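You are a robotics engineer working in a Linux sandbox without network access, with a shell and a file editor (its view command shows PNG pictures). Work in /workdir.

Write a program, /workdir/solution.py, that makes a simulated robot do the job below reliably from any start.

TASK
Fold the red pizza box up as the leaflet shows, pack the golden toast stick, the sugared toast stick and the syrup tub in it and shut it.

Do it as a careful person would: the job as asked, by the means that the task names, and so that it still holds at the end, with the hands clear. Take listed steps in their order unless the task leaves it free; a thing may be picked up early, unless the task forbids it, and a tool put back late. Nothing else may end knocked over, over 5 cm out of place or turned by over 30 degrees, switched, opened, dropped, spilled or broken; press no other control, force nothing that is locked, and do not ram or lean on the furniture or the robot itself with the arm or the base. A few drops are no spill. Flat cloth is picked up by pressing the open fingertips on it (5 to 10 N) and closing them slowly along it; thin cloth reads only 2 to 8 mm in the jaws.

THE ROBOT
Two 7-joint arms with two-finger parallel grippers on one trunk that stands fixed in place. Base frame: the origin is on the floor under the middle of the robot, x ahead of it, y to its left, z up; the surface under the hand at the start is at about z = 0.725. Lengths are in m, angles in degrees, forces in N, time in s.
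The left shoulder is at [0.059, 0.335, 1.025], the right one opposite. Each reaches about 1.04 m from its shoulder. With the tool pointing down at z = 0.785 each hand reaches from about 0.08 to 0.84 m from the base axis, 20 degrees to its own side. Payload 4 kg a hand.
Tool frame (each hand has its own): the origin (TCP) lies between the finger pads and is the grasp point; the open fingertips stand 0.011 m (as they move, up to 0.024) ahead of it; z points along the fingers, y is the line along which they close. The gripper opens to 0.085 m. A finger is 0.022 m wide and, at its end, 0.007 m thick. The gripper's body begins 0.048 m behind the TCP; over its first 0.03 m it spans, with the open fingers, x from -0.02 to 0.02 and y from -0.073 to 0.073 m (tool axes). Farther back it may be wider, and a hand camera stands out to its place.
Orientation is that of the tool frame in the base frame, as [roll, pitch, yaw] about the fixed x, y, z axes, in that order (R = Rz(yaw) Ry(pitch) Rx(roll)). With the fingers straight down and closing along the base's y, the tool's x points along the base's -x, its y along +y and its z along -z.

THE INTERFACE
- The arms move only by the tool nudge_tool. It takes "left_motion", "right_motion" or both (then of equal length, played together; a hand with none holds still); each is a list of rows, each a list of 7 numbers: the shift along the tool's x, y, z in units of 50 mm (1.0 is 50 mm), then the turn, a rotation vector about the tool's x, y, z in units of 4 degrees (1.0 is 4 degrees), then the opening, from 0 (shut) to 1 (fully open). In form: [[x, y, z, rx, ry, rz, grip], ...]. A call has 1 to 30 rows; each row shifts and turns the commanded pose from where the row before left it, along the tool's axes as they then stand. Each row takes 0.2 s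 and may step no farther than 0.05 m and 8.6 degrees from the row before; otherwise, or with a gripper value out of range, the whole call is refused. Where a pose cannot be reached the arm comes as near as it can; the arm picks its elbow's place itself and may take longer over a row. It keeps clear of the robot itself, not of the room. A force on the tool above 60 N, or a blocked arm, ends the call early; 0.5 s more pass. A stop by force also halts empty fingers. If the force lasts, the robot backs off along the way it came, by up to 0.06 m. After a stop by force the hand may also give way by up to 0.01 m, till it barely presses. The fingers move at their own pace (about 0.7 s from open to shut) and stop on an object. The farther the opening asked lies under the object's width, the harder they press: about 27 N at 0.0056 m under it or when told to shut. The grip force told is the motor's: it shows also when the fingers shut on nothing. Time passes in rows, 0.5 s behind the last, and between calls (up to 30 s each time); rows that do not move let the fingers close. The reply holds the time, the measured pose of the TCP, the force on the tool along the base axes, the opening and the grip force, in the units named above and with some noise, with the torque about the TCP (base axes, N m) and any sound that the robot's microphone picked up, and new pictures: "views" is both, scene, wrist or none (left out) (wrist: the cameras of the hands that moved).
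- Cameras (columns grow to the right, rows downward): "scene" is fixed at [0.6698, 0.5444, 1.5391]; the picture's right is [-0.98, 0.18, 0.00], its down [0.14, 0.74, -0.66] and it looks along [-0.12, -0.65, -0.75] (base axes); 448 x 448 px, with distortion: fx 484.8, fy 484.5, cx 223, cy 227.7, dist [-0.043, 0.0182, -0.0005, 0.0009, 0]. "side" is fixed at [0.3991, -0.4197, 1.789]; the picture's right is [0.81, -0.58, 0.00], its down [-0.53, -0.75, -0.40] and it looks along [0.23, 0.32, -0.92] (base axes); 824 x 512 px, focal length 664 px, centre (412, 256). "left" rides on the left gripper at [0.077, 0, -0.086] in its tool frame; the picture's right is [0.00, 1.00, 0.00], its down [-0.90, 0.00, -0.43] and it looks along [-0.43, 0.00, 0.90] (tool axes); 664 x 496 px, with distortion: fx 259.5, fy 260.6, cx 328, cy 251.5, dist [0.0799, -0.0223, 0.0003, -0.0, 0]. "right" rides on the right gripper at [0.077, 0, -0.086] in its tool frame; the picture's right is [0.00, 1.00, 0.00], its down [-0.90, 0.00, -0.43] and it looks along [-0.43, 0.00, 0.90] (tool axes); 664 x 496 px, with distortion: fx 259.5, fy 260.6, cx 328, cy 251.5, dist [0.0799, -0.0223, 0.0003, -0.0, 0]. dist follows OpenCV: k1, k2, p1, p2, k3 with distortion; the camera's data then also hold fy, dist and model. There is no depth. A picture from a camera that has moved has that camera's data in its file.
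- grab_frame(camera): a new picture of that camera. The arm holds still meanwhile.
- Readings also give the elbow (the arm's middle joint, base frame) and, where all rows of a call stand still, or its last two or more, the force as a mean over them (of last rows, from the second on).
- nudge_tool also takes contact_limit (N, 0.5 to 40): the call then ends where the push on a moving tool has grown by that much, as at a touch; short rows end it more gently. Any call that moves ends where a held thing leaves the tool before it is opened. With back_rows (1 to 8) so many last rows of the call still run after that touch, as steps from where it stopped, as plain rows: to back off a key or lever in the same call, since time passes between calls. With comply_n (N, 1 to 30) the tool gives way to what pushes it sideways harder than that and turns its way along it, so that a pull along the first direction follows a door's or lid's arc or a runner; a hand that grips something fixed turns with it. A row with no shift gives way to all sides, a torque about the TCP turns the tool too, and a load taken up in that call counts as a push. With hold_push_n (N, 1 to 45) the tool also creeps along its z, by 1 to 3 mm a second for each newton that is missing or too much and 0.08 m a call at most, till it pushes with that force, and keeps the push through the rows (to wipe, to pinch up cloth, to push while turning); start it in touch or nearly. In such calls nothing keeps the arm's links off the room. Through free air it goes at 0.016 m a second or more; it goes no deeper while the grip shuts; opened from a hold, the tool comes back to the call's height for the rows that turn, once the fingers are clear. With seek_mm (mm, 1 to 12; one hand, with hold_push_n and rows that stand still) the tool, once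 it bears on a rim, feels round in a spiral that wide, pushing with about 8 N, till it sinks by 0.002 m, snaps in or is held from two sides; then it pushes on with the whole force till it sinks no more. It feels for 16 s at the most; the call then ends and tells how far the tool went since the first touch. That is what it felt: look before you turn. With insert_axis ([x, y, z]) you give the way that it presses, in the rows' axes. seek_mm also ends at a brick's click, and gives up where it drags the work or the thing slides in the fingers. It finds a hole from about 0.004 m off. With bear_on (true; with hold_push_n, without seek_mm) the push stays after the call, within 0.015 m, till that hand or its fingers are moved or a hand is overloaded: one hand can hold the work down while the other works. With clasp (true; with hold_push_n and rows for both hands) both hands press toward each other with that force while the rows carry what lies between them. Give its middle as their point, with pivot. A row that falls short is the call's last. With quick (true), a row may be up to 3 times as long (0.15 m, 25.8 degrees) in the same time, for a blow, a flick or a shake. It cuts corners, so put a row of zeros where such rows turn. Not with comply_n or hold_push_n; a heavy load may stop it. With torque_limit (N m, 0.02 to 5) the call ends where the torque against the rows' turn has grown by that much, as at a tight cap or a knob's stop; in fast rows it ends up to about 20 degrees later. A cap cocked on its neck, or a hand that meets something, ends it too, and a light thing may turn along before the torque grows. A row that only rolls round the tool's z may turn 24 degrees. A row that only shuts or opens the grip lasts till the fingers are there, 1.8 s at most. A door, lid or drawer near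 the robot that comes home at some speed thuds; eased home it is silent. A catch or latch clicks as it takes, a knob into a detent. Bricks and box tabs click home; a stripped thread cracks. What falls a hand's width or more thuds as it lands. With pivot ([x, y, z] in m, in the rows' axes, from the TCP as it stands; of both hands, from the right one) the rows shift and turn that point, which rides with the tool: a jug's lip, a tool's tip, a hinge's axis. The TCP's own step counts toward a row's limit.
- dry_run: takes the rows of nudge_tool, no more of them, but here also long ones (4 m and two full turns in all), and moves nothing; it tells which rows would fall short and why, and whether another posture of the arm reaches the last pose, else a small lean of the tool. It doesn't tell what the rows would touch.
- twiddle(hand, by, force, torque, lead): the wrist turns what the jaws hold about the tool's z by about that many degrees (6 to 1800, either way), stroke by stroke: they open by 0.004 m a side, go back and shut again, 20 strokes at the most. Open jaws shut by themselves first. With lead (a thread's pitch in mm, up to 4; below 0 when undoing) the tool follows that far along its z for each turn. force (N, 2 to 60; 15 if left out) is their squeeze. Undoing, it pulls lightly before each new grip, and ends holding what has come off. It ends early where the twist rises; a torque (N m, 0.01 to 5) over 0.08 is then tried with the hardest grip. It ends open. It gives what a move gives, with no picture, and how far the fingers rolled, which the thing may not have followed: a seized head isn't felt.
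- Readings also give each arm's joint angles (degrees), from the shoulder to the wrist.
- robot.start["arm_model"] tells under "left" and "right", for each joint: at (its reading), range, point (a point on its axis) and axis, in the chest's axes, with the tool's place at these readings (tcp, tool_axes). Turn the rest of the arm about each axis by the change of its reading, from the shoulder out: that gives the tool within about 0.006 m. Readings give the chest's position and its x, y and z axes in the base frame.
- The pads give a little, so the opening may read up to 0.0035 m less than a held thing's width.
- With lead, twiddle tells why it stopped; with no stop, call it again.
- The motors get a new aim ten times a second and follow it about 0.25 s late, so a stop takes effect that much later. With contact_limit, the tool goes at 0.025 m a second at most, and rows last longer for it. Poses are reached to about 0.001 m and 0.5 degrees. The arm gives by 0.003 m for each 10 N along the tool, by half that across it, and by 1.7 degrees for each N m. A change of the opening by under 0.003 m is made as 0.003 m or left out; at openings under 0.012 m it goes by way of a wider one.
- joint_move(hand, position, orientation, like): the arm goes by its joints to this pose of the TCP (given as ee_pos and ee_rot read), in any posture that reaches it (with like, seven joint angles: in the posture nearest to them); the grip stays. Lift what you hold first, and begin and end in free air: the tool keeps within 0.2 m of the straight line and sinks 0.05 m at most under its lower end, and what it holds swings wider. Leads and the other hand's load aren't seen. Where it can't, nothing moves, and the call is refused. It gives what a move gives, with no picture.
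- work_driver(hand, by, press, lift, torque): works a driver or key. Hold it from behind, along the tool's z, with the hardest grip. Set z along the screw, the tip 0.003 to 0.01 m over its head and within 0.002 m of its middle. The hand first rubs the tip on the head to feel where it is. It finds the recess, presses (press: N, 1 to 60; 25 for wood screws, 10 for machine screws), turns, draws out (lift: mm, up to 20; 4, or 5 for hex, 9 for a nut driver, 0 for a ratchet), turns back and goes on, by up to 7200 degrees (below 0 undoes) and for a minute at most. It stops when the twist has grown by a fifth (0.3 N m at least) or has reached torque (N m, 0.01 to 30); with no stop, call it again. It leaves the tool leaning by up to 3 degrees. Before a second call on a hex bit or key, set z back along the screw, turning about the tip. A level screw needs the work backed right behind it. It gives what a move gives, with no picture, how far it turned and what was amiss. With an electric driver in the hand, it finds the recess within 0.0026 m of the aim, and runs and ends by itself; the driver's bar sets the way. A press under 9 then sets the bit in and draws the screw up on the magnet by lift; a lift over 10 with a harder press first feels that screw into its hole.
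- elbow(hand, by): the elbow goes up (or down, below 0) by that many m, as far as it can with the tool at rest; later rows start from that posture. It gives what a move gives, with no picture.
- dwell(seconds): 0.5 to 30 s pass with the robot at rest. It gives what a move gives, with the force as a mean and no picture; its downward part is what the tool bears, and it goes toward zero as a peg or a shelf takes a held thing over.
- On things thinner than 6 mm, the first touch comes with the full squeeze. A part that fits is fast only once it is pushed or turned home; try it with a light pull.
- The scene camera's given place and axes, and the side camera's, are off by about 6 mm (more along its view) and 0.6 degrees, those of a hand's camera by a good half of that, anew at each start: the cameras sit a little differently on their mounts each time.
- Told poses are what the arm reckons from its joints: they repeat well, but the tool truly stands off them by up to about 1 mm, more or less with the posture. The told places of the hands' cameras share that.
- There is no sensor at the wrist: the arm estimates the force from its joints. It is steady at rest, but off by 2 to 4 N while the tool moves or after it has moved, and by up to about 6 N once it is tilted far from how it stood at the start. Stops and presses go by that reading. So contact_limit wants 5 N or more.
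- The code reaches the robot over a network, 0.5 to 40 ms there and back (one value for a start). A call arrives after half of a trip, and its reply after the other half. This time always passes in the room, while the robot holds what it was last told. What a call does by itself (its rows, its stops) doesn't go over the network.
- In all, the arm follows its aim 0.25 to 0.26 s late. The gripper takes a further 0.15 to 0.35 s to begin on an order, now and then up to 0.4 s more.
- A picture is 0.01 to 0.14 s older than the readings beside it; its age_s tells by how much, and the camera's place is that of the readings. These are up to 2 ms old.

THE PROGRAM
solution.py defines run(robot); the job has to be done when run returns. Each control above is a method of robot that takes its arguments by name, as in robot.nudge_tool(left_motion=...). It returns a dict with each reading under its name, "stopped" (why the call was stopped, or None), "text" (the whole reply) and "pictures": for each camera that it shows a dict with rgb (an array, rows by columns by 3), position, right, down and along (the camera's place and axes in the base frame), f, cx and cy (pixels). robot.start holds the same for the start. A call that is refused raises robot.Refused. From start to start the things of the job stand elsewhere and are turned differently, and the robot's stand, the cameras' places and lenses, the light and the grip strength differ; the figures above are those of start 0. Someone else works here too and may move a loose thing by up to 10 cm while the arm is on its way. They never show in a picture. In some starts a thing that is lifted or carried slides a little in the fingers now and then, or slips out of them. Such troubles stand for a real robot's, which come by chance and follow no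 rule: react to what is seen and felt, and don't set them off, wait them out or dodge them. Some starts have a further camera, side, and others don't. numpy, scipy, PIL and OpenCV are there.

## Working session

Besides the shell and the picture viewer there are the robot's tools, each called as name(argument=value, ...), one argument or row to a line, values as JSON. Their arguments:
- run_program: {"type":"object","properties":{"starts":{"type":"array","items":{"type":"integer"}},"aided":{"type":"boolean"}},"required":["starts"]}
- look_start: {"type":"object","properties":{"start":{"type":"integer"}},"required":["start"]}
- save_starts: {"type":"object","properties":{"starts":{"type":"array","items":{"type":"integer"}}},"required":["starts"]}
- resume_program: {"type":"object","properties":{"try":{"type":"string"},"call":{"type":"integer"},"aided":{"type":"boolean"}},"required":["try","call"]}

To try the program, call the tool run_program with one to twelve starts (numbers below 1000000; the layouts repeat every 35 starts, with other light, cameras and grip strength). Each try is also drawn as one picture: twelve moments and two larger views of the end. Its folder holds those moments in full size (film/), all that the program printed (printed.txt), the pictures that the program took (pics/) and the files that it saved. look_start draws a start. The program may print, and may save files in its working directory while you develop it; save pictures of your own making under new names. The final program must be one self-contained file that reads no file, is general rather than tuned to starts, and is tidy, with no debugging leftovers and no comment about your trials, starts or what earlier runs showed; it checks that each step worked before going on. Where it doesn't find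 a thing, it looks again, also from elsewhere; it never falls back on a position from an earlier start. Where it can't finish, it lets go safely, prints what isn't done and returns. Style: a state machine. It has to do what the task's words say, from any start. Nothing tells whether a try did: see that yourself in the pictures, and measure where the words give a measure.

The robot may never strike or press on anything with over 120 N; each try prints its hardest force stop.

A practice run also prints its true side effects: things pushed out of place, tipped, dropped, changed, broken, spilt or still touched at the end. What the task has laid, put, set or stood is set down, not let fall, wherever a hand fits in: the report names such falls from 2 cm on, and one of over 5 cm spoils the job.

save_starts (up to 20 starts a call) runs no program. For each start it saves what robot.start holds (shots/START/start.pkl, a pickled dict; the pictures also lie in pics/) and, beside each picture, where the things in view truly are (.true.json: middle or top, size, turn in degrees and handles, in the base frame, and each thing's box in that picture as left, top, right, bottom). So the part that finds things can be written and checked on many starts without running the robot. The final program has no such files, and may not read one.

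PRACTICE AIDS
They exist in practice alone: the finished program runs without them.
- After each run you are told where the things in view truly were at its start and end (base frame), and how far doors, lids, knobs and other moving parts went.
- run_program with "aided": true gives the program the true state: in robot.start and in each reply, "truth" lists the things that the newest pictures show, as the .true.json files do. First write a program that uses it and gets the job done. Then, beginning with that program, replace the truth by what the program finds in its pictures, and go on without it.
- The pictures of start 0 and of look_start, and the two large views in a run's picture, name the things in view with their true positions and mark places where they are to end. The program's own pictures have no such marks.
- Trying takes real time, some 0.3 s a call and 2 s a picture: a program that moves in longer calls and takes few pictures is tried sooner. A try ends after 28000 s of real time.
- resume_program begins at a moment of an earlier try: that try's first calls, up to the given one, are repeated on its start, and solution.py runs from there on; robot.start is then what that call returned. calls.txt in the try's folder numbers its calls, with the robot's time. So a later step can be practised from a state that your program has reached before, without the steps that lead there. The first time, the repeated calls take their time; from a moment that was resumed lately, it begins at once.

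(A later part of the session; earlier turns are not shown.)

```bash
cd /workdir; ls; ls runs | tail -5; cat dev/lib2.py; cat dev/ops.py; cat dev/e8.py
```

```text
dev
pics
runs
shots
solution.py
start0
tmp
tools_list.py
021_start26
022_start26
023_start26
024_start26
025_start26
import re, numpy as np, cv2, pickle, time
from scipy.spatial.transform import Rotation as Rot

def rpy(v): return Rot.from_euler('xyz', v, degrees=True).as_matrix()
def Rz(a): return Rot.from_euler('z', a, degrees=True).as_matrix()
def Ry(a): return Rot.from_euler('y', a, degrees=True).as_matrix()
def Rx(a): return Rot.from_euler('x', a, degrees=True).as_matrix()
def sind(a): return np.sin(np.radians(a))
def cosd(a): return np.cos(np.radians(a))
def wrap(a, mid=0): return (a - mid + 180) % 360 - 180 + mid
DOWN = np.diag([-1., 1., -1.])
np.set_printoptions(precision=4, suppress=True, linewidth=160)
HANDS = ('left', 'right')
MID = {'left': 330., 'right': 30.}
TABLE = 725.

def tipz(g):
    return 24.2 - 57 + np.sqrt(57**2 - (g*42.5 - 6)**2)

class Pose:
    """TCP place (mm, base frame), camera azimuth, lean (rotation vector, degrees) and opening."""
    def __init__(s, p, az, lean, g):
        s.p, s.az, s.lean, s.g = np.array(p, float), float(az), np.array(lean, float), float(g)
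        s.R = Rot.from_rotvec(s.lean, degrees=True).as_matrix() @ Rz(s.az - 180) @ DOWN
    @staticmethod
    def of(p, R, g, mid):
        u = -R[:, 2]; ax = np.cross([0, 0, 1], u); n = np.linalg.norm(ax)
        lean = ax/max(n, 1e-9)*np.degrees(np.arctan2(n, u[2]))
        x = Rot.from_rotvec(-lean, degrees=True).apply(R[:, 0])
        return Pose(p, wrap(np.degrees(np.arctan2(x[1], x[0])), mid), lean, g)
    def mix(s, o, t):
        return Pose(s.p + (o.p - s.p)*t, s.az + (o.az - s.az)*t, s.lean + (o.lean - s.lean)*t, o.g)
    def but(s, dp=(0, 0, 0), g=None):
        return Pose(s.p + dp, s.az, s.lean, s.g if g is None else g)

class Frame:
    def __init__(s, x, y, yaw):
        s.o = np.array([x, y, TABLE]); s.yaw = yaw; s.R = Rz(yaw)
    def out(s, p): return s.o + np.asarray(p, float) @ s.R.T
    def into(s, p): return (np.asarray(p, float) - s.o) @ s.R
    def sub(s, x, y, az):
        p = s.out((x, y, 0)); return Frame(p[0], p[1], s.yaw + az)
    def pose(s, tip, cam, lean=0, toward=0, g=0, at=(0, 0, 0)):
        t = toward + s.yaw
        q = Pose((0, 0, 0), cam + s.yaw, lean*np.array([-sind(t), cosd(t), 0]), g)
        q.p = s.out(tip) - q.R @ (np.array(at, float) + [0, 0, tipz(g)])
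        return q
WORLD = Frame(0, 0, 0)

class Abort(Exception): pass
def run(robot):
    try: main(robot)
    except Abort: print('ABORT')
    except Exception:
        import traceback; print(traceback.format_exc())

class Bot:
    def __init__(s, robot):
        s.r = robot
        s.last = robot.start
        s.cmd = {h: s.measured(h, float(np.clip(s.last[h+'_gripper_width']/0.085, 0, 1))) for h in HANDS}
        s.aim = dict(s.cmd)
        s.F = WORLD
        s.T = {}; s.n = 0
        s.note()
    def note(s):
        for t in s.last.get('truth') or []: s.T[t['name'].replace('red pizza box', 'box')] = t
    def true_frame(s):
        t = s.T['box']; s.F = Frame(t['centre'][0]*1000, t['centre'][1]*1000, t['yaw'] % 360); return s.F
    def measured(s, h, g=None):
        return Pose.of(np.array(s.last[h+'_ee_pos'])*1000, rpy(s.last[h+'_ee_rot']), s.cmd[h].g if g is None else g, MID[h])
    def tip(s, h, at=(0, 0, 0)):
        q = s.measured(h)
        return s.F.into(q.p + q.R @ (np.array(at, float) + [0, 0, tipz(q.g)]))
    def force(s, h): return np.array(s.last[h+'_force']) @ s.F.R
    def go(s, left=None, right=None, step=45, turn=8, views=None, quiet=False, **kw):
        moved = [h for h, w in (('left', left), ('right', right)) if w]
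        W = [w or [s.cmd[h]] for h, w in zip(HANDS, (left, right))]
        todo = [[Pose(t.p, wrap(t.az, MID[h]), t.lean, t.g) for h, t in ((h, w[min(k, len(w)-1)]) for h, w in zip(HANDS, W))]
                for k in range(max(map(len, W)))]
        goal = todo[-1]
        while todo:
            path = [[s.aim[h] for h in HANDS]]
            for tg in todo:
                cur = path[-1]
                m = max(max(np.linalg.norm(t.p - a.p)/step, np.hypot(np.linalg.norm(t.lean - a.lean), t.az - a.az)/turn*1.05) for a, t in zip(cur, tg))
                m = max(1, int(np.ceil(m - 1e-6)))
                path += [[a.mix(t, (i+1)/m) for a, t in zip(cur, tg)] for i in range(m)]
            n = min(30, len(path)-1)
            rows = {h+'_motion': [[float(x) for x in (*(a[j].R.T @ (c[j].p - a[j].p)/50), *(Rot.from_matrix(a[j].R.T @ c[j].R).as_rotvec(degrees=True)/4), c[j].g)]
                                  for a, c in zip(path[:n], path[1:])] for j, h in enumerate(HANDS)}
            if views and n == len(path)-1: rows['views'] = views
            s.last = s.r.nudge_tool(**rows, **kw); s.n += 1
            s.check()
            s.aim = dict(zip(HANDS, path[n])); todo = path[n+1:]
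            if s.last['stopped']:
                k = int(re.search(r'row (\d+)', s.last['text']).group(1))
                s.aim = {h: s.measured(h, q.g) for h, q in zip(HANDS, path[min(k, n)])}
                if 'left the tool' in s.last['stopped']: todo = path[min(k, n):]
                else:
                    goal = [s.aim[h] if h in moved else s.cmd[h] for h in HANDS]; break
        s.note()
        s.cmd = dict(zip(HANDS, goal))
        if not quiet:
            for h in moved: s.show(h, s.cmd[h])
        return s.last
    def show(s, h, t):
        q = s.measured(h)
        print(f'[{s.n}]', h[0], 'tip', s.tip(h).round(1), 'err', ((q.p-t.p)@s.F.R).round(1), round(np.degrees(Rot.from_matrix(q.R.T@t.R).magnitude()),1), 'F', s.force(h).round(1), 'w', round(s.last[h+'_gripper_width']*1000, 1), 'q', np.round(s.last[h+'_joint angles']).astype(int).tolist())
    def check(s):
        extra = [l for l in s.last['text'].split('\n') if l and not l.startswith(('t:', 'left_', 'right_', 'chest', 'left joints', 'right joints', 'hardest', 'stops so'))]
        extra = [l for l in extra if 'as much as was asked' not in l]
        if extra: print('   !!', extra)
        if 'out of reach' in s.last['text'] or 'leant' in s.last['text'] or 'blocked' in s.last['text']:
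            print(s.last['left_joint angles'], s.last['right_joint angles']); raise Abort()
    def snap(s, cam, name=None):
        r = s.r.grab_frame(camera=cam); s.n += 1
        p = r['pictures'][cam]
        for t in r.get('truth') or []: s.T[t['name'].replace('red pizza box', 'box')] = t
        if r.get('truth'): s.last['truth'] = r['truth']
        if name: pickle.dump((p, r.get('truth'), {k: v for k, v in s.last.items() if k not in ('pictures', 'truth')}), open(name+'.pkl', 'wb'))
        return p
    def state(s, tag='', only=None):
        out = []
        for t in s.last.get('truth') or []:
            n = t['name'].replace('red pizza box', '').strip()
            if 'now' in t: out.append(f"{''.join(w[0] for w in n.split()).upper()}={t['now']:.0f}")
            if n == '': out.insert(0, f"box {t['centre']} {t['yaw']} tilt {t['tilt']}")
        if only: out = [o for o in out if o.startswith('box') or o.split('=')[0] in only.split()]
        print('   ', tag, ' '.join(out))

_log = open('log.txt', 'w')
def print(*a):
    _log.write(' '.join(str(x) for x in a)+'\n'); _log.flush()
def ang(b, n):
    for t in b.last.get('truth') or []:
        if t['name'] == 'red pizza box ' + n: return t['now']
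OTHER = {'left': 'right', 'right': 'left'}

def edge(H, r, z, lean=0):
    """Shut fingers, camera outward, their inward side at r from the hinge."""
    return H.pose((r, 0, z), 0, lean, 0, 0, (-11, 0, 0))

def push_of(b, h, H): return (np.array(b.last[h+'_force']) @ H.R)[0]

def pry(b, h, H, w, top=50, tag=None):
    o = OTHER[h]; rest = b.cmd[o]
    P = lambda r, z: edge(H, r, z)
    b.go(**{h: [P(w+8, z) for z in (30, 8, 4, 1, -1.5)]}, quiet=True)
    r = w - 12
    brace = rest.but(H.R[:, 0]*np.clip(0.75*(9 + push_of(b, o, H)), 0, 12))
    for _ in range(3):
        b.go(**{h: [P(r, -1)], o: [brace]}, step=5)
        f = push_of(b, h, H)
        if f > 13.5: break
        r -= (15.5 - f)*0.9
    shift = H.into(b.F.out(b.tip(h, (-11, 0, 0))))[0] + 2 - w
    H = H.sub(shift, 0, 0); r -= shift
    print('    shift', round(shift, 1), 'r', round(r, 1))
    b.go(**{h: [P(r*cosd(a), r*sind(a)) for a in np.linspace(0, top, 9)]}); b.state('pried', tag)
    t = H.into(b.F.out(b.tip(h, (-11, 0, 0))))
    shift = t[0] - np.sqrt((w-2)**2 - t[2]**2); print('    shift', round(shift, 1))
    H = H.sub(shift, 0, 0)
    b.go(**{h: [P(w+7, r*sind(top)-4)], o: [rest]}, step=10, quiet=True); b.state('sprung', tag)
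    return H

def overfold(b, h, H, w, A, tag=None, dbg=False):
    P = lambda r, z: edge(H, r, z)
    def arc(a): return P(np.interp(a, [20, 60, 100], [w-6, w-5, w-11])*cosd(a)+1.5*sind(a), min(w*sind(a)-13, 1.5+(w-11)*sind(a)))
    b.go(**{h: [P(w+5, 3), P(w-3, 3)]}, step=20, quiet=True)
    if dbg:
        for a in np.arange(20, A+1, 10): b.go(**{h: [arc(a)]}); b.state(a, tag)
    else: b.go(**{h: [arc(a) for a in np.arange(20, A+1, 10)]}); b.state(A, tag)
    b.go(**{h: [arc(a) for a in np.arange(A, 79, -20)]+[P(w-20, w-12), P(w-16, 80)]}, quiet=True); b.state('released', tag)

def ear(b, h, s, t, cam=180, E=160):
    F = b.F
    def at(e, z=14, r=42):
        d = np.array([-s*sind(e), t*cosd(e)]); n = np.array([s*cosd(e), t*sind(e)])
        p = np.array([79*s, 78.5*t]) + r*d + (1.5 + 11*abs(n[0]) + 6.5*abs(n[1]))*n
        return F.pose((*p, z), cam)
    start = lambda z: F.pose((120*s, 122*t, z), cam)
    b.go(**{h: [start(85), start(14)]}, quiet=True)
    b.go(**{h: [at(e) for e in np.arange(0, E+1, 10)]}); b.state('ear', 'LS RS LFE RFE LBE RBE')
    b.go(**{h: [at(e) for e in np.arange(E, 69, -15)]+[at(60), at(60, 85)]}, quiet=True); b.state('released', 'LS RS LFE RFE LBE RBE')

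def hold(b, h, x, y, cam, lean, toward, z=-13, g=0):
    b.go(**{h: [b.F.pose((x, y, k), cam, lean, toward, g) for k in (75, 16, 11, 7, 3, -3, z)]})

def up(b, h, dz=80):
    b.go(**{h: [b.cmd[h].but((0, 0, 12)), b.cmd[h].but((0, 0, dz))]}, quiet=True)

def side(b, s, dbg=False):
    F = b.F
    H = F.sub(76.5*s, 5, 90-90*s)
    b.go(left=[F.pose((0, -170, 110), -90, 30, -90)], quiet=True)
    b.go(right=[edge(H, 59, 90)], quiet=True)
    hold(b, 'left', -45*s, -10, -90, 30, -90)
    tag = 'LS LFE LBE' if s < 0 else 'RS RFE RBE'
    H = pry(b, 'right', H, 51, tag=tag)
    overfold(b, 'right', H, 51, 150, tag, dbg=dbg)
    up(b, 'left')

def carry(b, goal, s=-1):
    F = b.F
    P = lambda F, z, g: F.pose((80*s, 15, z), -90, g=g)
    b.go(right=[P(F, 80, 0.6), P(F, 25, 0.6), P(F, 25, 0), P(F, 25, 0)]); b.state('gripped', 'LS')
    b.go(right=[P(goal, 25, 0)], step=25, turn=5); b.state('carried', 'LS')
    b.go(right=[P(goal, 25, 0.6), P(goal, 25, 0.6), P(goal, 90, 0.6)]); b.state('let go', 'LS')

FT = 'FW WT IW LS RS LFE RFE'
def raise_front(b, dbg=False):
    F = b.F
    H = F.sub(0, -137, -90)
    b.go(left=[edge(H, 59, 90)], quiet=True)
    hold(b, 'right', 0, 30, 90, 20, 90, -10)
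    H = pry(b, 'left', H, 51, top=60, tag=FT)
    H = F.sub(0, -81.5, -90)
    P = lambda r, z: edge(H, r, z)
    b.go(left=[P(113, 3), P(103, 3)], step=20, quiet=True)
    def arc(a): return P(np.interp(a, [10, 70, 105], [99, 98, 90])*cosd(a), np.interp(a, [10, 70, 105], [104, 102, 100])*sind(a)-12)
    if dbg:
        for a in np.arange(15, 106, 15): b.go(left=[arc(a-7.5), arc(a)]); b.state(a, FT)
    else: b.go(left=[arc(a) for a in np.arange(7.5, 106, 7.5)]); b.state('up', FT)
    b.go(left=[arc(90), arc(75), P(70, 90), P(75, 130)], quiet=True); b.state('released', FT)

def roll(b, dbg=False):
    F = b.F; g = 0.52
    def inner(y, z, lean, g=g): return F.pose((0, y, z), 180, lean, -90, g, (0, g*42.5+3, 0))
    def on(f, u, r=38):
        a = np.array([f, f+u, f+2*u]); l = np.array([51.5, 7, r])
        return -81.5 - l@cosd(a) - 5*sind(a[2]), 1.5 + l@sind(a) - 5*cosd(a[2]) - 3
    b.go(left=[inner(-165, 130, 20), inner(-165, 68, 20)], quiet=True)
    path = [inner(*on(f, u), 20) for f, u in ((45, 10), (60, 10), (75, 10), (90, 12), (92, 20), (92, 28), (92, 36), (92, 44))]
    path += [inner(-37, z, l) for z, l in ((50, 16), (42, 12), (34, 8), (26, 4), (18, 0), (12, 0))]
    if dbg:
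        for p in path: b.go(left=[p]); b.state('', FT)
    else: b.go(left=path); b.state('down', FT)
    for g in (0.42, 0.32, 0.22, 0.12, 0):
        b.go(left=[F.pose((0, min(-78, -78) if g == 0 else -83.5+g*42.5, 12), 180, g=g)]*2); b.state(g, FT)
    b.go(left=[F.pose((0, -78, 12), 180, g=.4)]*3+[F.pose((0, -78, 100), 180, g=.4)]); b.state('open', FT)

def clamp(b):
    F = b.F
    P = lambda z, g: F.pose((0, 86, z), 90, 10, 90, g)
    b.go(right=[P(100, 1), P(70, 1), P(70, 1)], quiet=True)
    for z, g in ((62, 1), (57, .95), (52, .9), (47, .85), (43, .85)):
        b.go(right=[P(z, g)]); b.state('', 'LS RS LBE RBE')
def main(robot):
    b = Bot(robot); F = b.true_frame(); b.state()
    up(b, 'right', 100)
    clamp(b)
    roll(b, True)
    b.snap('left'); b.state()
    up(b, 'right', 100)
```

resume_program(
  try="runs/025_start26",
  call=79,
  aided=true,
)

```text
start 26: the program ran to its end; ended at 182 s after 31 calls; force stops 0; side effects: none; picture: runs/026_start26/film.png
truly, at the start (base frame, m): red pizza box middle [0.563, -0.149, 0.726], turned -177.0 degrees; golden toast stick middle [0.529, 0.118, 0.743], turned -84.0 degrees; red pizza box inside top [0.563, -0.151, 0.728], turned -177.0 degrees; sugared toast stick middle [0.589, 0.12, 0.743], turned -93.0 degrees; syrup tub middle [0.654, 0.122, 0.747], turned -88.0 degrees; purple straw middle [0.62, 0.3, 0.8], turned 0.0 degrees; yellow straw middle [0.67, 0.3, 0.8], turned 0.0 degrees; red pizza box back wall middle [0.567, -0.257, 0.726], turned to -0.0 degrees (shut 90.0, open 0.0); red pizza box left back ear middle [0.669, -0.252, 0.726], turned to 0.0 degrees (shut 90.0, open 0.0); green straw middle [0.72, 0.3, 0.8], turned 0.0 degrees; red pizza box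 lid middle [0.572, -0.358, 0.726], turned to 0.0 degrees (shut 90.0, open 0.0); red pizza box right back ear middle [0.465, -0.261, 0.726], turned to 0.0 degrees (shut 90.0, open 0.0); purple straw cap middle [0.605, 0.37, 0.735], turned -90.0 degrees; straw holder middle [0.67, 0.3, 0.741], turned 0.0 degrees; red pizza box left lid wing middle [0.664, -0.358, 0.726], turned to 0.0 degrees (shut 90.0, open 0.0); red pizza box left side middle [0.665, -0.145, 0.726], turned to -0.0 degrees (shut 90.0, open 0.0)
truly, at the end (base frame, m): red pizza box middle [0.569, -0.185, 0.727], turned 178.0 degrees; golden toast stick middle [0.529, 0.118, 0.743], turned -84.0 degrees; red pizza box inside top [0.569, -0.187, 0.728], turned 178.0 degrees; sugared toast stick middle [0.589, 0.12, 0.743], turned -93.0 degrees; syrup tub middle [0.654, 0.122, 0.747], turned -88.0 degrees; red pizza box inner wall middle [0.573, -0.069, 0.798], turned to 18.5 degrees (shut 90.0, open 0.0); red pizza box right front ear middle [0.512, -0.101, 0.761], turned to 81.8 degrees (shut 90.0, open 0.0); red pizza box wall top middle [0.573, -0.07, 0.769], turned to 20.7 degrees (shut 90.0, open 0.0); red pizza box front wall middle [0.572, -0.088, 0.746], turned to 50.5 degrees (shut 90.0, open 0.0); red pizza box left front ear middle [0.626, -0.104, 0.758], turned to 79.8 degrees (shut 90.0, open 0.0); red pizza box right back ear middle [0.503, -0.275, 0.76], turned to 62.9 degrees (shut 90.0, open 0.0); red pizza box right side middle [0.483, -0.183, 0.75], turned to 68.0 degrees (shut 90.0, open 0.0); red pizza box left back ear middle [0.621, -0.271, 0.758], turned to 79.7 degrees (shut 90.0, open 0.0); red pizza box back wall middle [0.565, -0.293, 0.727], turned to -0.0 degrees (shut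 90.0, open 0.0); red pizza box left side middle [0.651, -0.188, 0.751], turned to 76.5 degrees (shut 90.0, open 0.0); red pizza box lid middle [0.562, -0.395, 0.726], turned to 0.0 degrees (shut 90.0, open 0.0)
truly, parts that move: red pizza box back wall turns from 90 (shut) to 0 (open) degrees: -0 at the start, -0 to 0.7 on the way, -0 at the end; red pizza box left back ear turns from 90 (shut) to 0 (open) degrees: 0 at the start, 0 to 80.4 on the way, 79.7 at the end; red pizza box lid turns from 90 (shut) to 0 (open) degrees: 0 at the start, -0.3 to 0 on the way, 0 at the end; red pizza box right back ear turns from 90 (shut) to 0 (open) degrees: 0 at the start, 0 to 81.6 on the way, 62.9 at the end; red pizza box left lid wing turns from 90 (shut) to 0 (open) degrees: 0 at the start, 0 to 0 on the way, 0 at the end; red pizza box left side turns from 90 (shut) to 0 (open) degrees: -0 at the start, -0 to 92 on the way, 76.5 at the end; red pizza box left front ear turns from 90 (shut) to 0 (open) degrees: 79.7 at the start, 79.6 to 90.1 on the way, 79.8 at the end; red pizza box front wall turns from 90 (shut) to 0 (open) degrees: 0.1 at the start, 0 to 90.6 on the way, 50.5 at the end
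```

```bash
cd /workdir; cat dev/log.sh; dev/log.sh
```

```text
#!/bin/bash
cat $(ls -d /workdir/runs/* | tail -1)/log.txt | sed 's/; the commanded pose \(now lies\|is now\).*//; s/box \[/[/; s/, 0.72.\]/]/; s/tilt 0//; s/  */ /g; s/\[ /[/g' | if [ "$1" = q ]; then cat; else sed 's/ q \[.*//'; fi | cut -c1-220
 [0.544, -0.185] -179.0 LBE=80 BW=0 RBE=82 LS=68 RS=63 IW=18 WT=5 LFE=80 RFE=82 FW=40 L=-0
[3] r tip [-0.1 87.2 52.1] err [-0.1 1.2 -9.9] 0.3 F [1. 3.1 10.2] w 86.8
 [0.547, -0.18] 180.0 LBE=74 RBE=72 LS=67 RS=55
[4] r tip [0.2 86.4 43.8] err [0.1 0.4 -13.2] 0.5 F [-0.8 2.2 6. ] w 85.3
 [0.547, -0.18] 180.0 LBE=73 RBE=70 LS=76 RS=58
[5] r tip [0.3 86.7 39.2] err [0.3 0.6 -12.8] 0.4 F [-1.3 1.3 6.3] w 81.2
 [0.548, -0.18] 180.0 LBE=72 RBE=69 LS=81 RS=61
[6] r tip [2.2 85.3 32.2] err [2.1 -0.7 -14.8] 0.4 F [-0.2 -0.6 2.9] w 75.2
 [0.565, -0.168] 173.0 LBE=65 RBE=42 RS=62 LS=91
[7] r tip [1.3 84.9 29.8] err [1.2 -1.1 -13.2] 0.2 F [-0.8 -0.8 5.3] w 76.0
 [0.566, -0.168] 173.0 tilt 1 LBE=65 RBE=41 RS=62 LS=92
[9] l tip [0.1 -166.2 64.4] err [-0. -0. 0.] 0.5 F [-2.1 0.7 -0.4] w 44.0
 [0.566, -0.168] 173.0 tilt 1 IW=17 WT=4 RFE=82 FW=34 LFE=88 RS=62 LS=92
[10] l tip [0.3 -144.6 77.4] err [0.1 0.2 -0.2] 0.5 F [-1.1 -0.4 -0.5] w 44.0
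 [0.566, -0.168] 173.0 tilt 1 IW=18 WT=5 RFE=82 FW=41 LFE=88 RS=62 LS=92
[11] l tip [0.1 -121.3 84. ] err [-0. -0.5 -0.9] 0.5 F [-1.6 -1.2 0.9] w 44.0
 [0.566, -0.168] 173.0 tilt 1 IW=20 WT=6 RFE=82 FW=54 LFE=89 RS=62 LS=92
[12] l tip [0.7 -92.3 84.9] err [0.6 0.5 -0.1] 0.5 F [-0.7 -2.8 1.9] w 44.0
 [0.566, -0.169] 173.0 IW=21 WT=7 RFE=82 FW=75 LFE=89 RS=62 LS=92
[13] l tip [0.3 -79.4 79.8] err [0.1 -0.4 0.4] 0.6 F [-2.3 -1.2 3.1] w 44.4
 [0.566, -0.169] 173.0 IW=23 WT=8 RFE=89 FW=85 LFE=90 RS=62 LS=92
[14] l tip [0.6 -71.3 75.1] err [0.4 -0.9 3.3] 0.6 F [0.1 -4.3 7.3] w 44.8
 [0.566, -0.169] 173.0 IW=30 WT=14 RFE=100 FW=90 LFE=90 RS=62 LS=92
[15] l tip [-0.5 -65.2 68.4] err [-0.7 -1.2 6.3] 0.6 F [0.4 -5.8 10.9] w 47.2
 [0.568, -0.174] 173.0 IW=38 WT=26 RFE=110 FW=91 LFE=90 RS=63 LS=92
[16] l tip [-1.1 -61.3 62.2] err [-1.2 -0.9 11. ] 0.5 F [-0.2 -4.8 17.7] w 53.2
 [0.569, -0.177] 174.0 IW=30 WT=39 RFE=115 FW=91 RS=65 LFE=90 LS=92
[17] l tip [-1. -56.3 53. ] err [-0.9 4.6 9.8] 0.9 F [-1.2 3.5 10.5] w 52.4
 [0.569, -0.177] 174.0 IW=36 WT=41 RFE=121 FW=90 RS=69 LFE=90 LS=92
[18] l tip [-1. -55.5 47. ] err [-1. 5.8 10.1] 0.7 F [-1.3 3.3 12. ] w 54.0
 [0.569, -0.177] 174.0 IW=37 WT=41 RFE=122 FW=90 RS=69 LFE=90 LS=92
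[19] l tip [-0.8 -57.1 38.2] err [-0.9 4.5 7.6] 0.6 F [-2.7 2.7 9. ] w 58.4
 [0.569, -0.177] 174.0 IW=38 RFE=122 WT=41 FW=90 RS=69 LFE=90 LS=92
[20] l tip [-0.8 -59.6 28.7] err [-0.8 2.4 4.4] 0.4 F [-1.9 -0.1 5.5] w 62.4
 [0.569, -0.177] 174.0 IW=39 RFE=122 WT=42 FW=90 RS=70 LFE=90 LS=92
 !! ['stopped in row 1 (left hand): the held thing left the tool
[22] l tip [-1. -60.8 18.7] err [-1. 1.3 0.7] 0.1 F [-1. -2.4 6.6] w 66.8
 [0.569, -0.178] 174.0 RFE=116 IW=34 WT=40 FW=90 RS=70 LFE=90 LS=90
[23] l tip [-1. -60.5 14.9] err [-1. 1.6 2.9] 0.2 F [-2.1 0. 10. ] w 72.1
 [0.569, -0.178] 174.0 RFE=112 IW=33 FW=89 WT=40 RS=69 LFE=90 LS=90
[24] l tip [-1.9 -63.6 14.6] err [-1.7 2. 2.6] 0.5 F [-1.8 0.4 7.8] w 72.1
 0.42 [0.569, -0.178] 174.0 RFE=107 IW=34 FW=86 WT=41 RS=69 LFE=89 LS=90
[25] l tip [-1.7 -67.9 14.2] err [-1.5 1.9 2.2] 0.5 F [-2.5 0.9 6.7] w 72.1
 0.32 [0.569, -0.178] 174.0 RFE=101 IW=34 FW=82 WT=41 RS=69 LFE=89 LS=90
[26] l tip [-1.9 -72.2 14.1] err [-1.8 1.9 2.1] 0.5 F [-2.1 -0.3 6.3] w 72.1
 0.22 [0.569, -0.178] 174.0 RFE=94 FW=79 IW=34 WT=41 LFE=89 RS=69 LS=90
[27] l tip [-1.8 -77.1 13.8] err [-1.6 1.2 1.8] 0.4 F [-2.5 0.7 6.7] w 72.1
 0.12 [0.569, -0.178] 174.0 RFE=89 FW=75 IW=35 WT=41 LFE=89 RS=69 LS=90
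[28] l tip [-1.7 -77.2 14.1] err [-1.5 0.7 2.1] 0.4 F [-2. 0.6 6.9] w 72.1
 0 [0.569, -0.177] 174.0 RFE=89 FW=75 WT=41 IW=35 LFE=89 RS=69 LS=90
[29] l tip [0.1 -77.6 97.5] err [0.1 0.4 -2.5] 0.1 F [-0.7 -0.2 0.7] w 35.2
 open [0.569, -0.185] 178.0 IW=18 RFE=82 WT=21 FW=50 RS=68 LFE=88 LS=91
 [0.569, -0.185] 178.0 RBE=53 BW=0 IW=18 LBE=80 RFE=82 WT=21 FW=50 RS=68 LFE=88 LS=91 L=-0
```

View /workdir/runs/026_start26/film.png

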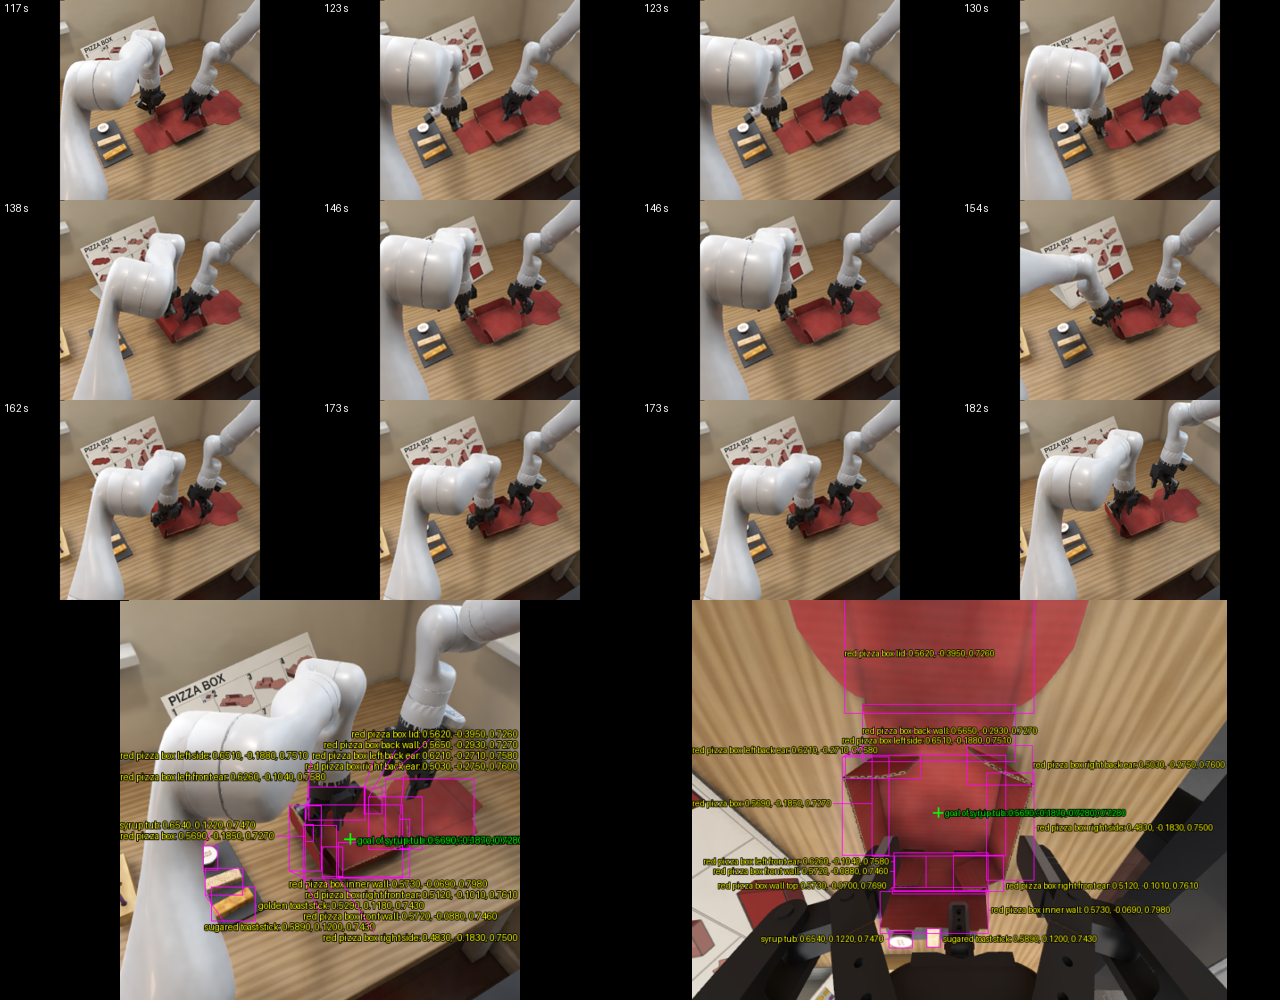

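```bash
cd /workdir; cat dev/sheet.py; ls runs/026_start26 runs/026_start26/film runs/026_start26/pics; cat dev/e5.py dev/e7.py
```

```text
import sys,glob,cv2,numpy as np,os
# usage: sheet.py pattern [cols] [width] [run]
run=sys.argv[4] if len(sys.argv)>4 else sorted(glob.glob('/workdir/runs/*'))[-1]
fs=[]
for pat in sys.argv[1].split(','): fs+=sorted(glob.glob(f'{run}/{pat}'))
fs=[f for f in fs if f.endswith('.png') and not os.path.basename(f).startswith('000_')]
cols=int(sys.argv[2]) if len(sys.argv)>2 else 3; w=int(sys.argv[3]) if len(sys.argv)>3 else 600; h=w*3//4
ims=[]
for f in fs:
    im=cv2.imread(f); k=min(w/im.shape[1],h/im.shape[0]); im=cv2.resize(im,None,fx=k,fy=k,interpolation=cv2.INTER_AREA if k<1 else cv2.INTER_CUBIC)
    c=np.zeros((h,w,3),np.uint8); c[:im.shape[0],:im.shape[1]]=im[:h,:w]
    cv2.putText(c,os.path.basename(f)[:-4],(5,18),0,0.55,(255,255,0),2); ims.append(c)
while len(ims)%cols: ims.append(np.zeros((h,w,3),np.uint8))
cv2.imwrite('/workdir/tmp/a.jpg',np.vstack([np.hstack(ims[i:i+cols]) for i in range(0,len(ims),cols)]),[1,90])
print(run,len(fs))
runs/026_start26:
calls.txt
film
film.png
log.txt
pics
printed.txt
solution.py

runs/026_start26/film:
00_117s.png
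01_123s.png
02_123s.png
03_130s.png
04_138s.png
05_146s.png
06_146s.png
07_154s.png
08_162s.png
09_173s.png
10_173s.png
11_182s.png

runs/026_start26/pics:
137_left.json
137_left.png
def main(robot):
    b = Bot(robot); F = b.true_frame(); b.state()
    b.go(left=[F.pose((0,-250,220), -90)], right=[F.pose((-100,30,200), -90, g=.5)])
    b.snap('right')
    side(b, -1, True)
    b.true_frame()
    b.go(left=[F.pose((0,-150,150), -90, 30, -90)], quiet=True)
    carry(b, Frame(530, -180, 180))
    b.true_frame(); b.snap('right')
    side(b, 1)
    b.snap('right'); b.state()
def main(robot):
    b = Bot(robot); F = b.true_frame(); b.state()
    side(b, 1)
    F = b.true_frame()
    b.go(left=[F.pose((0, -30, 90), -90, 30, -90)], right=[F.pose((120, 122, 100), 180)], quiet=True)
    hold(b, 'left', 0, -30, -90, 30, -90, -4)
    ear(b, 'right', 1, 1); ear(b, 'right', -1, 1)
    b.snap('right')
    up(b, 'left', 100)
    F = b.true_frame()
    b.go(left=[F.pose((0, -160, 130), -90, 10, -90), F.pose((120, -122, 100), 180)], right=[F.pose((0, 100, 120), 90, 20, 90)], quiet=True)
    hold(b, 'right', 0, 30, 90, 20, 90, -4)
    ear(b, 'left', 1, -1); ear(b, 'left', -1, -1)
    b.snap('left'); b.state()
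    up(b, 'right', 100)
```

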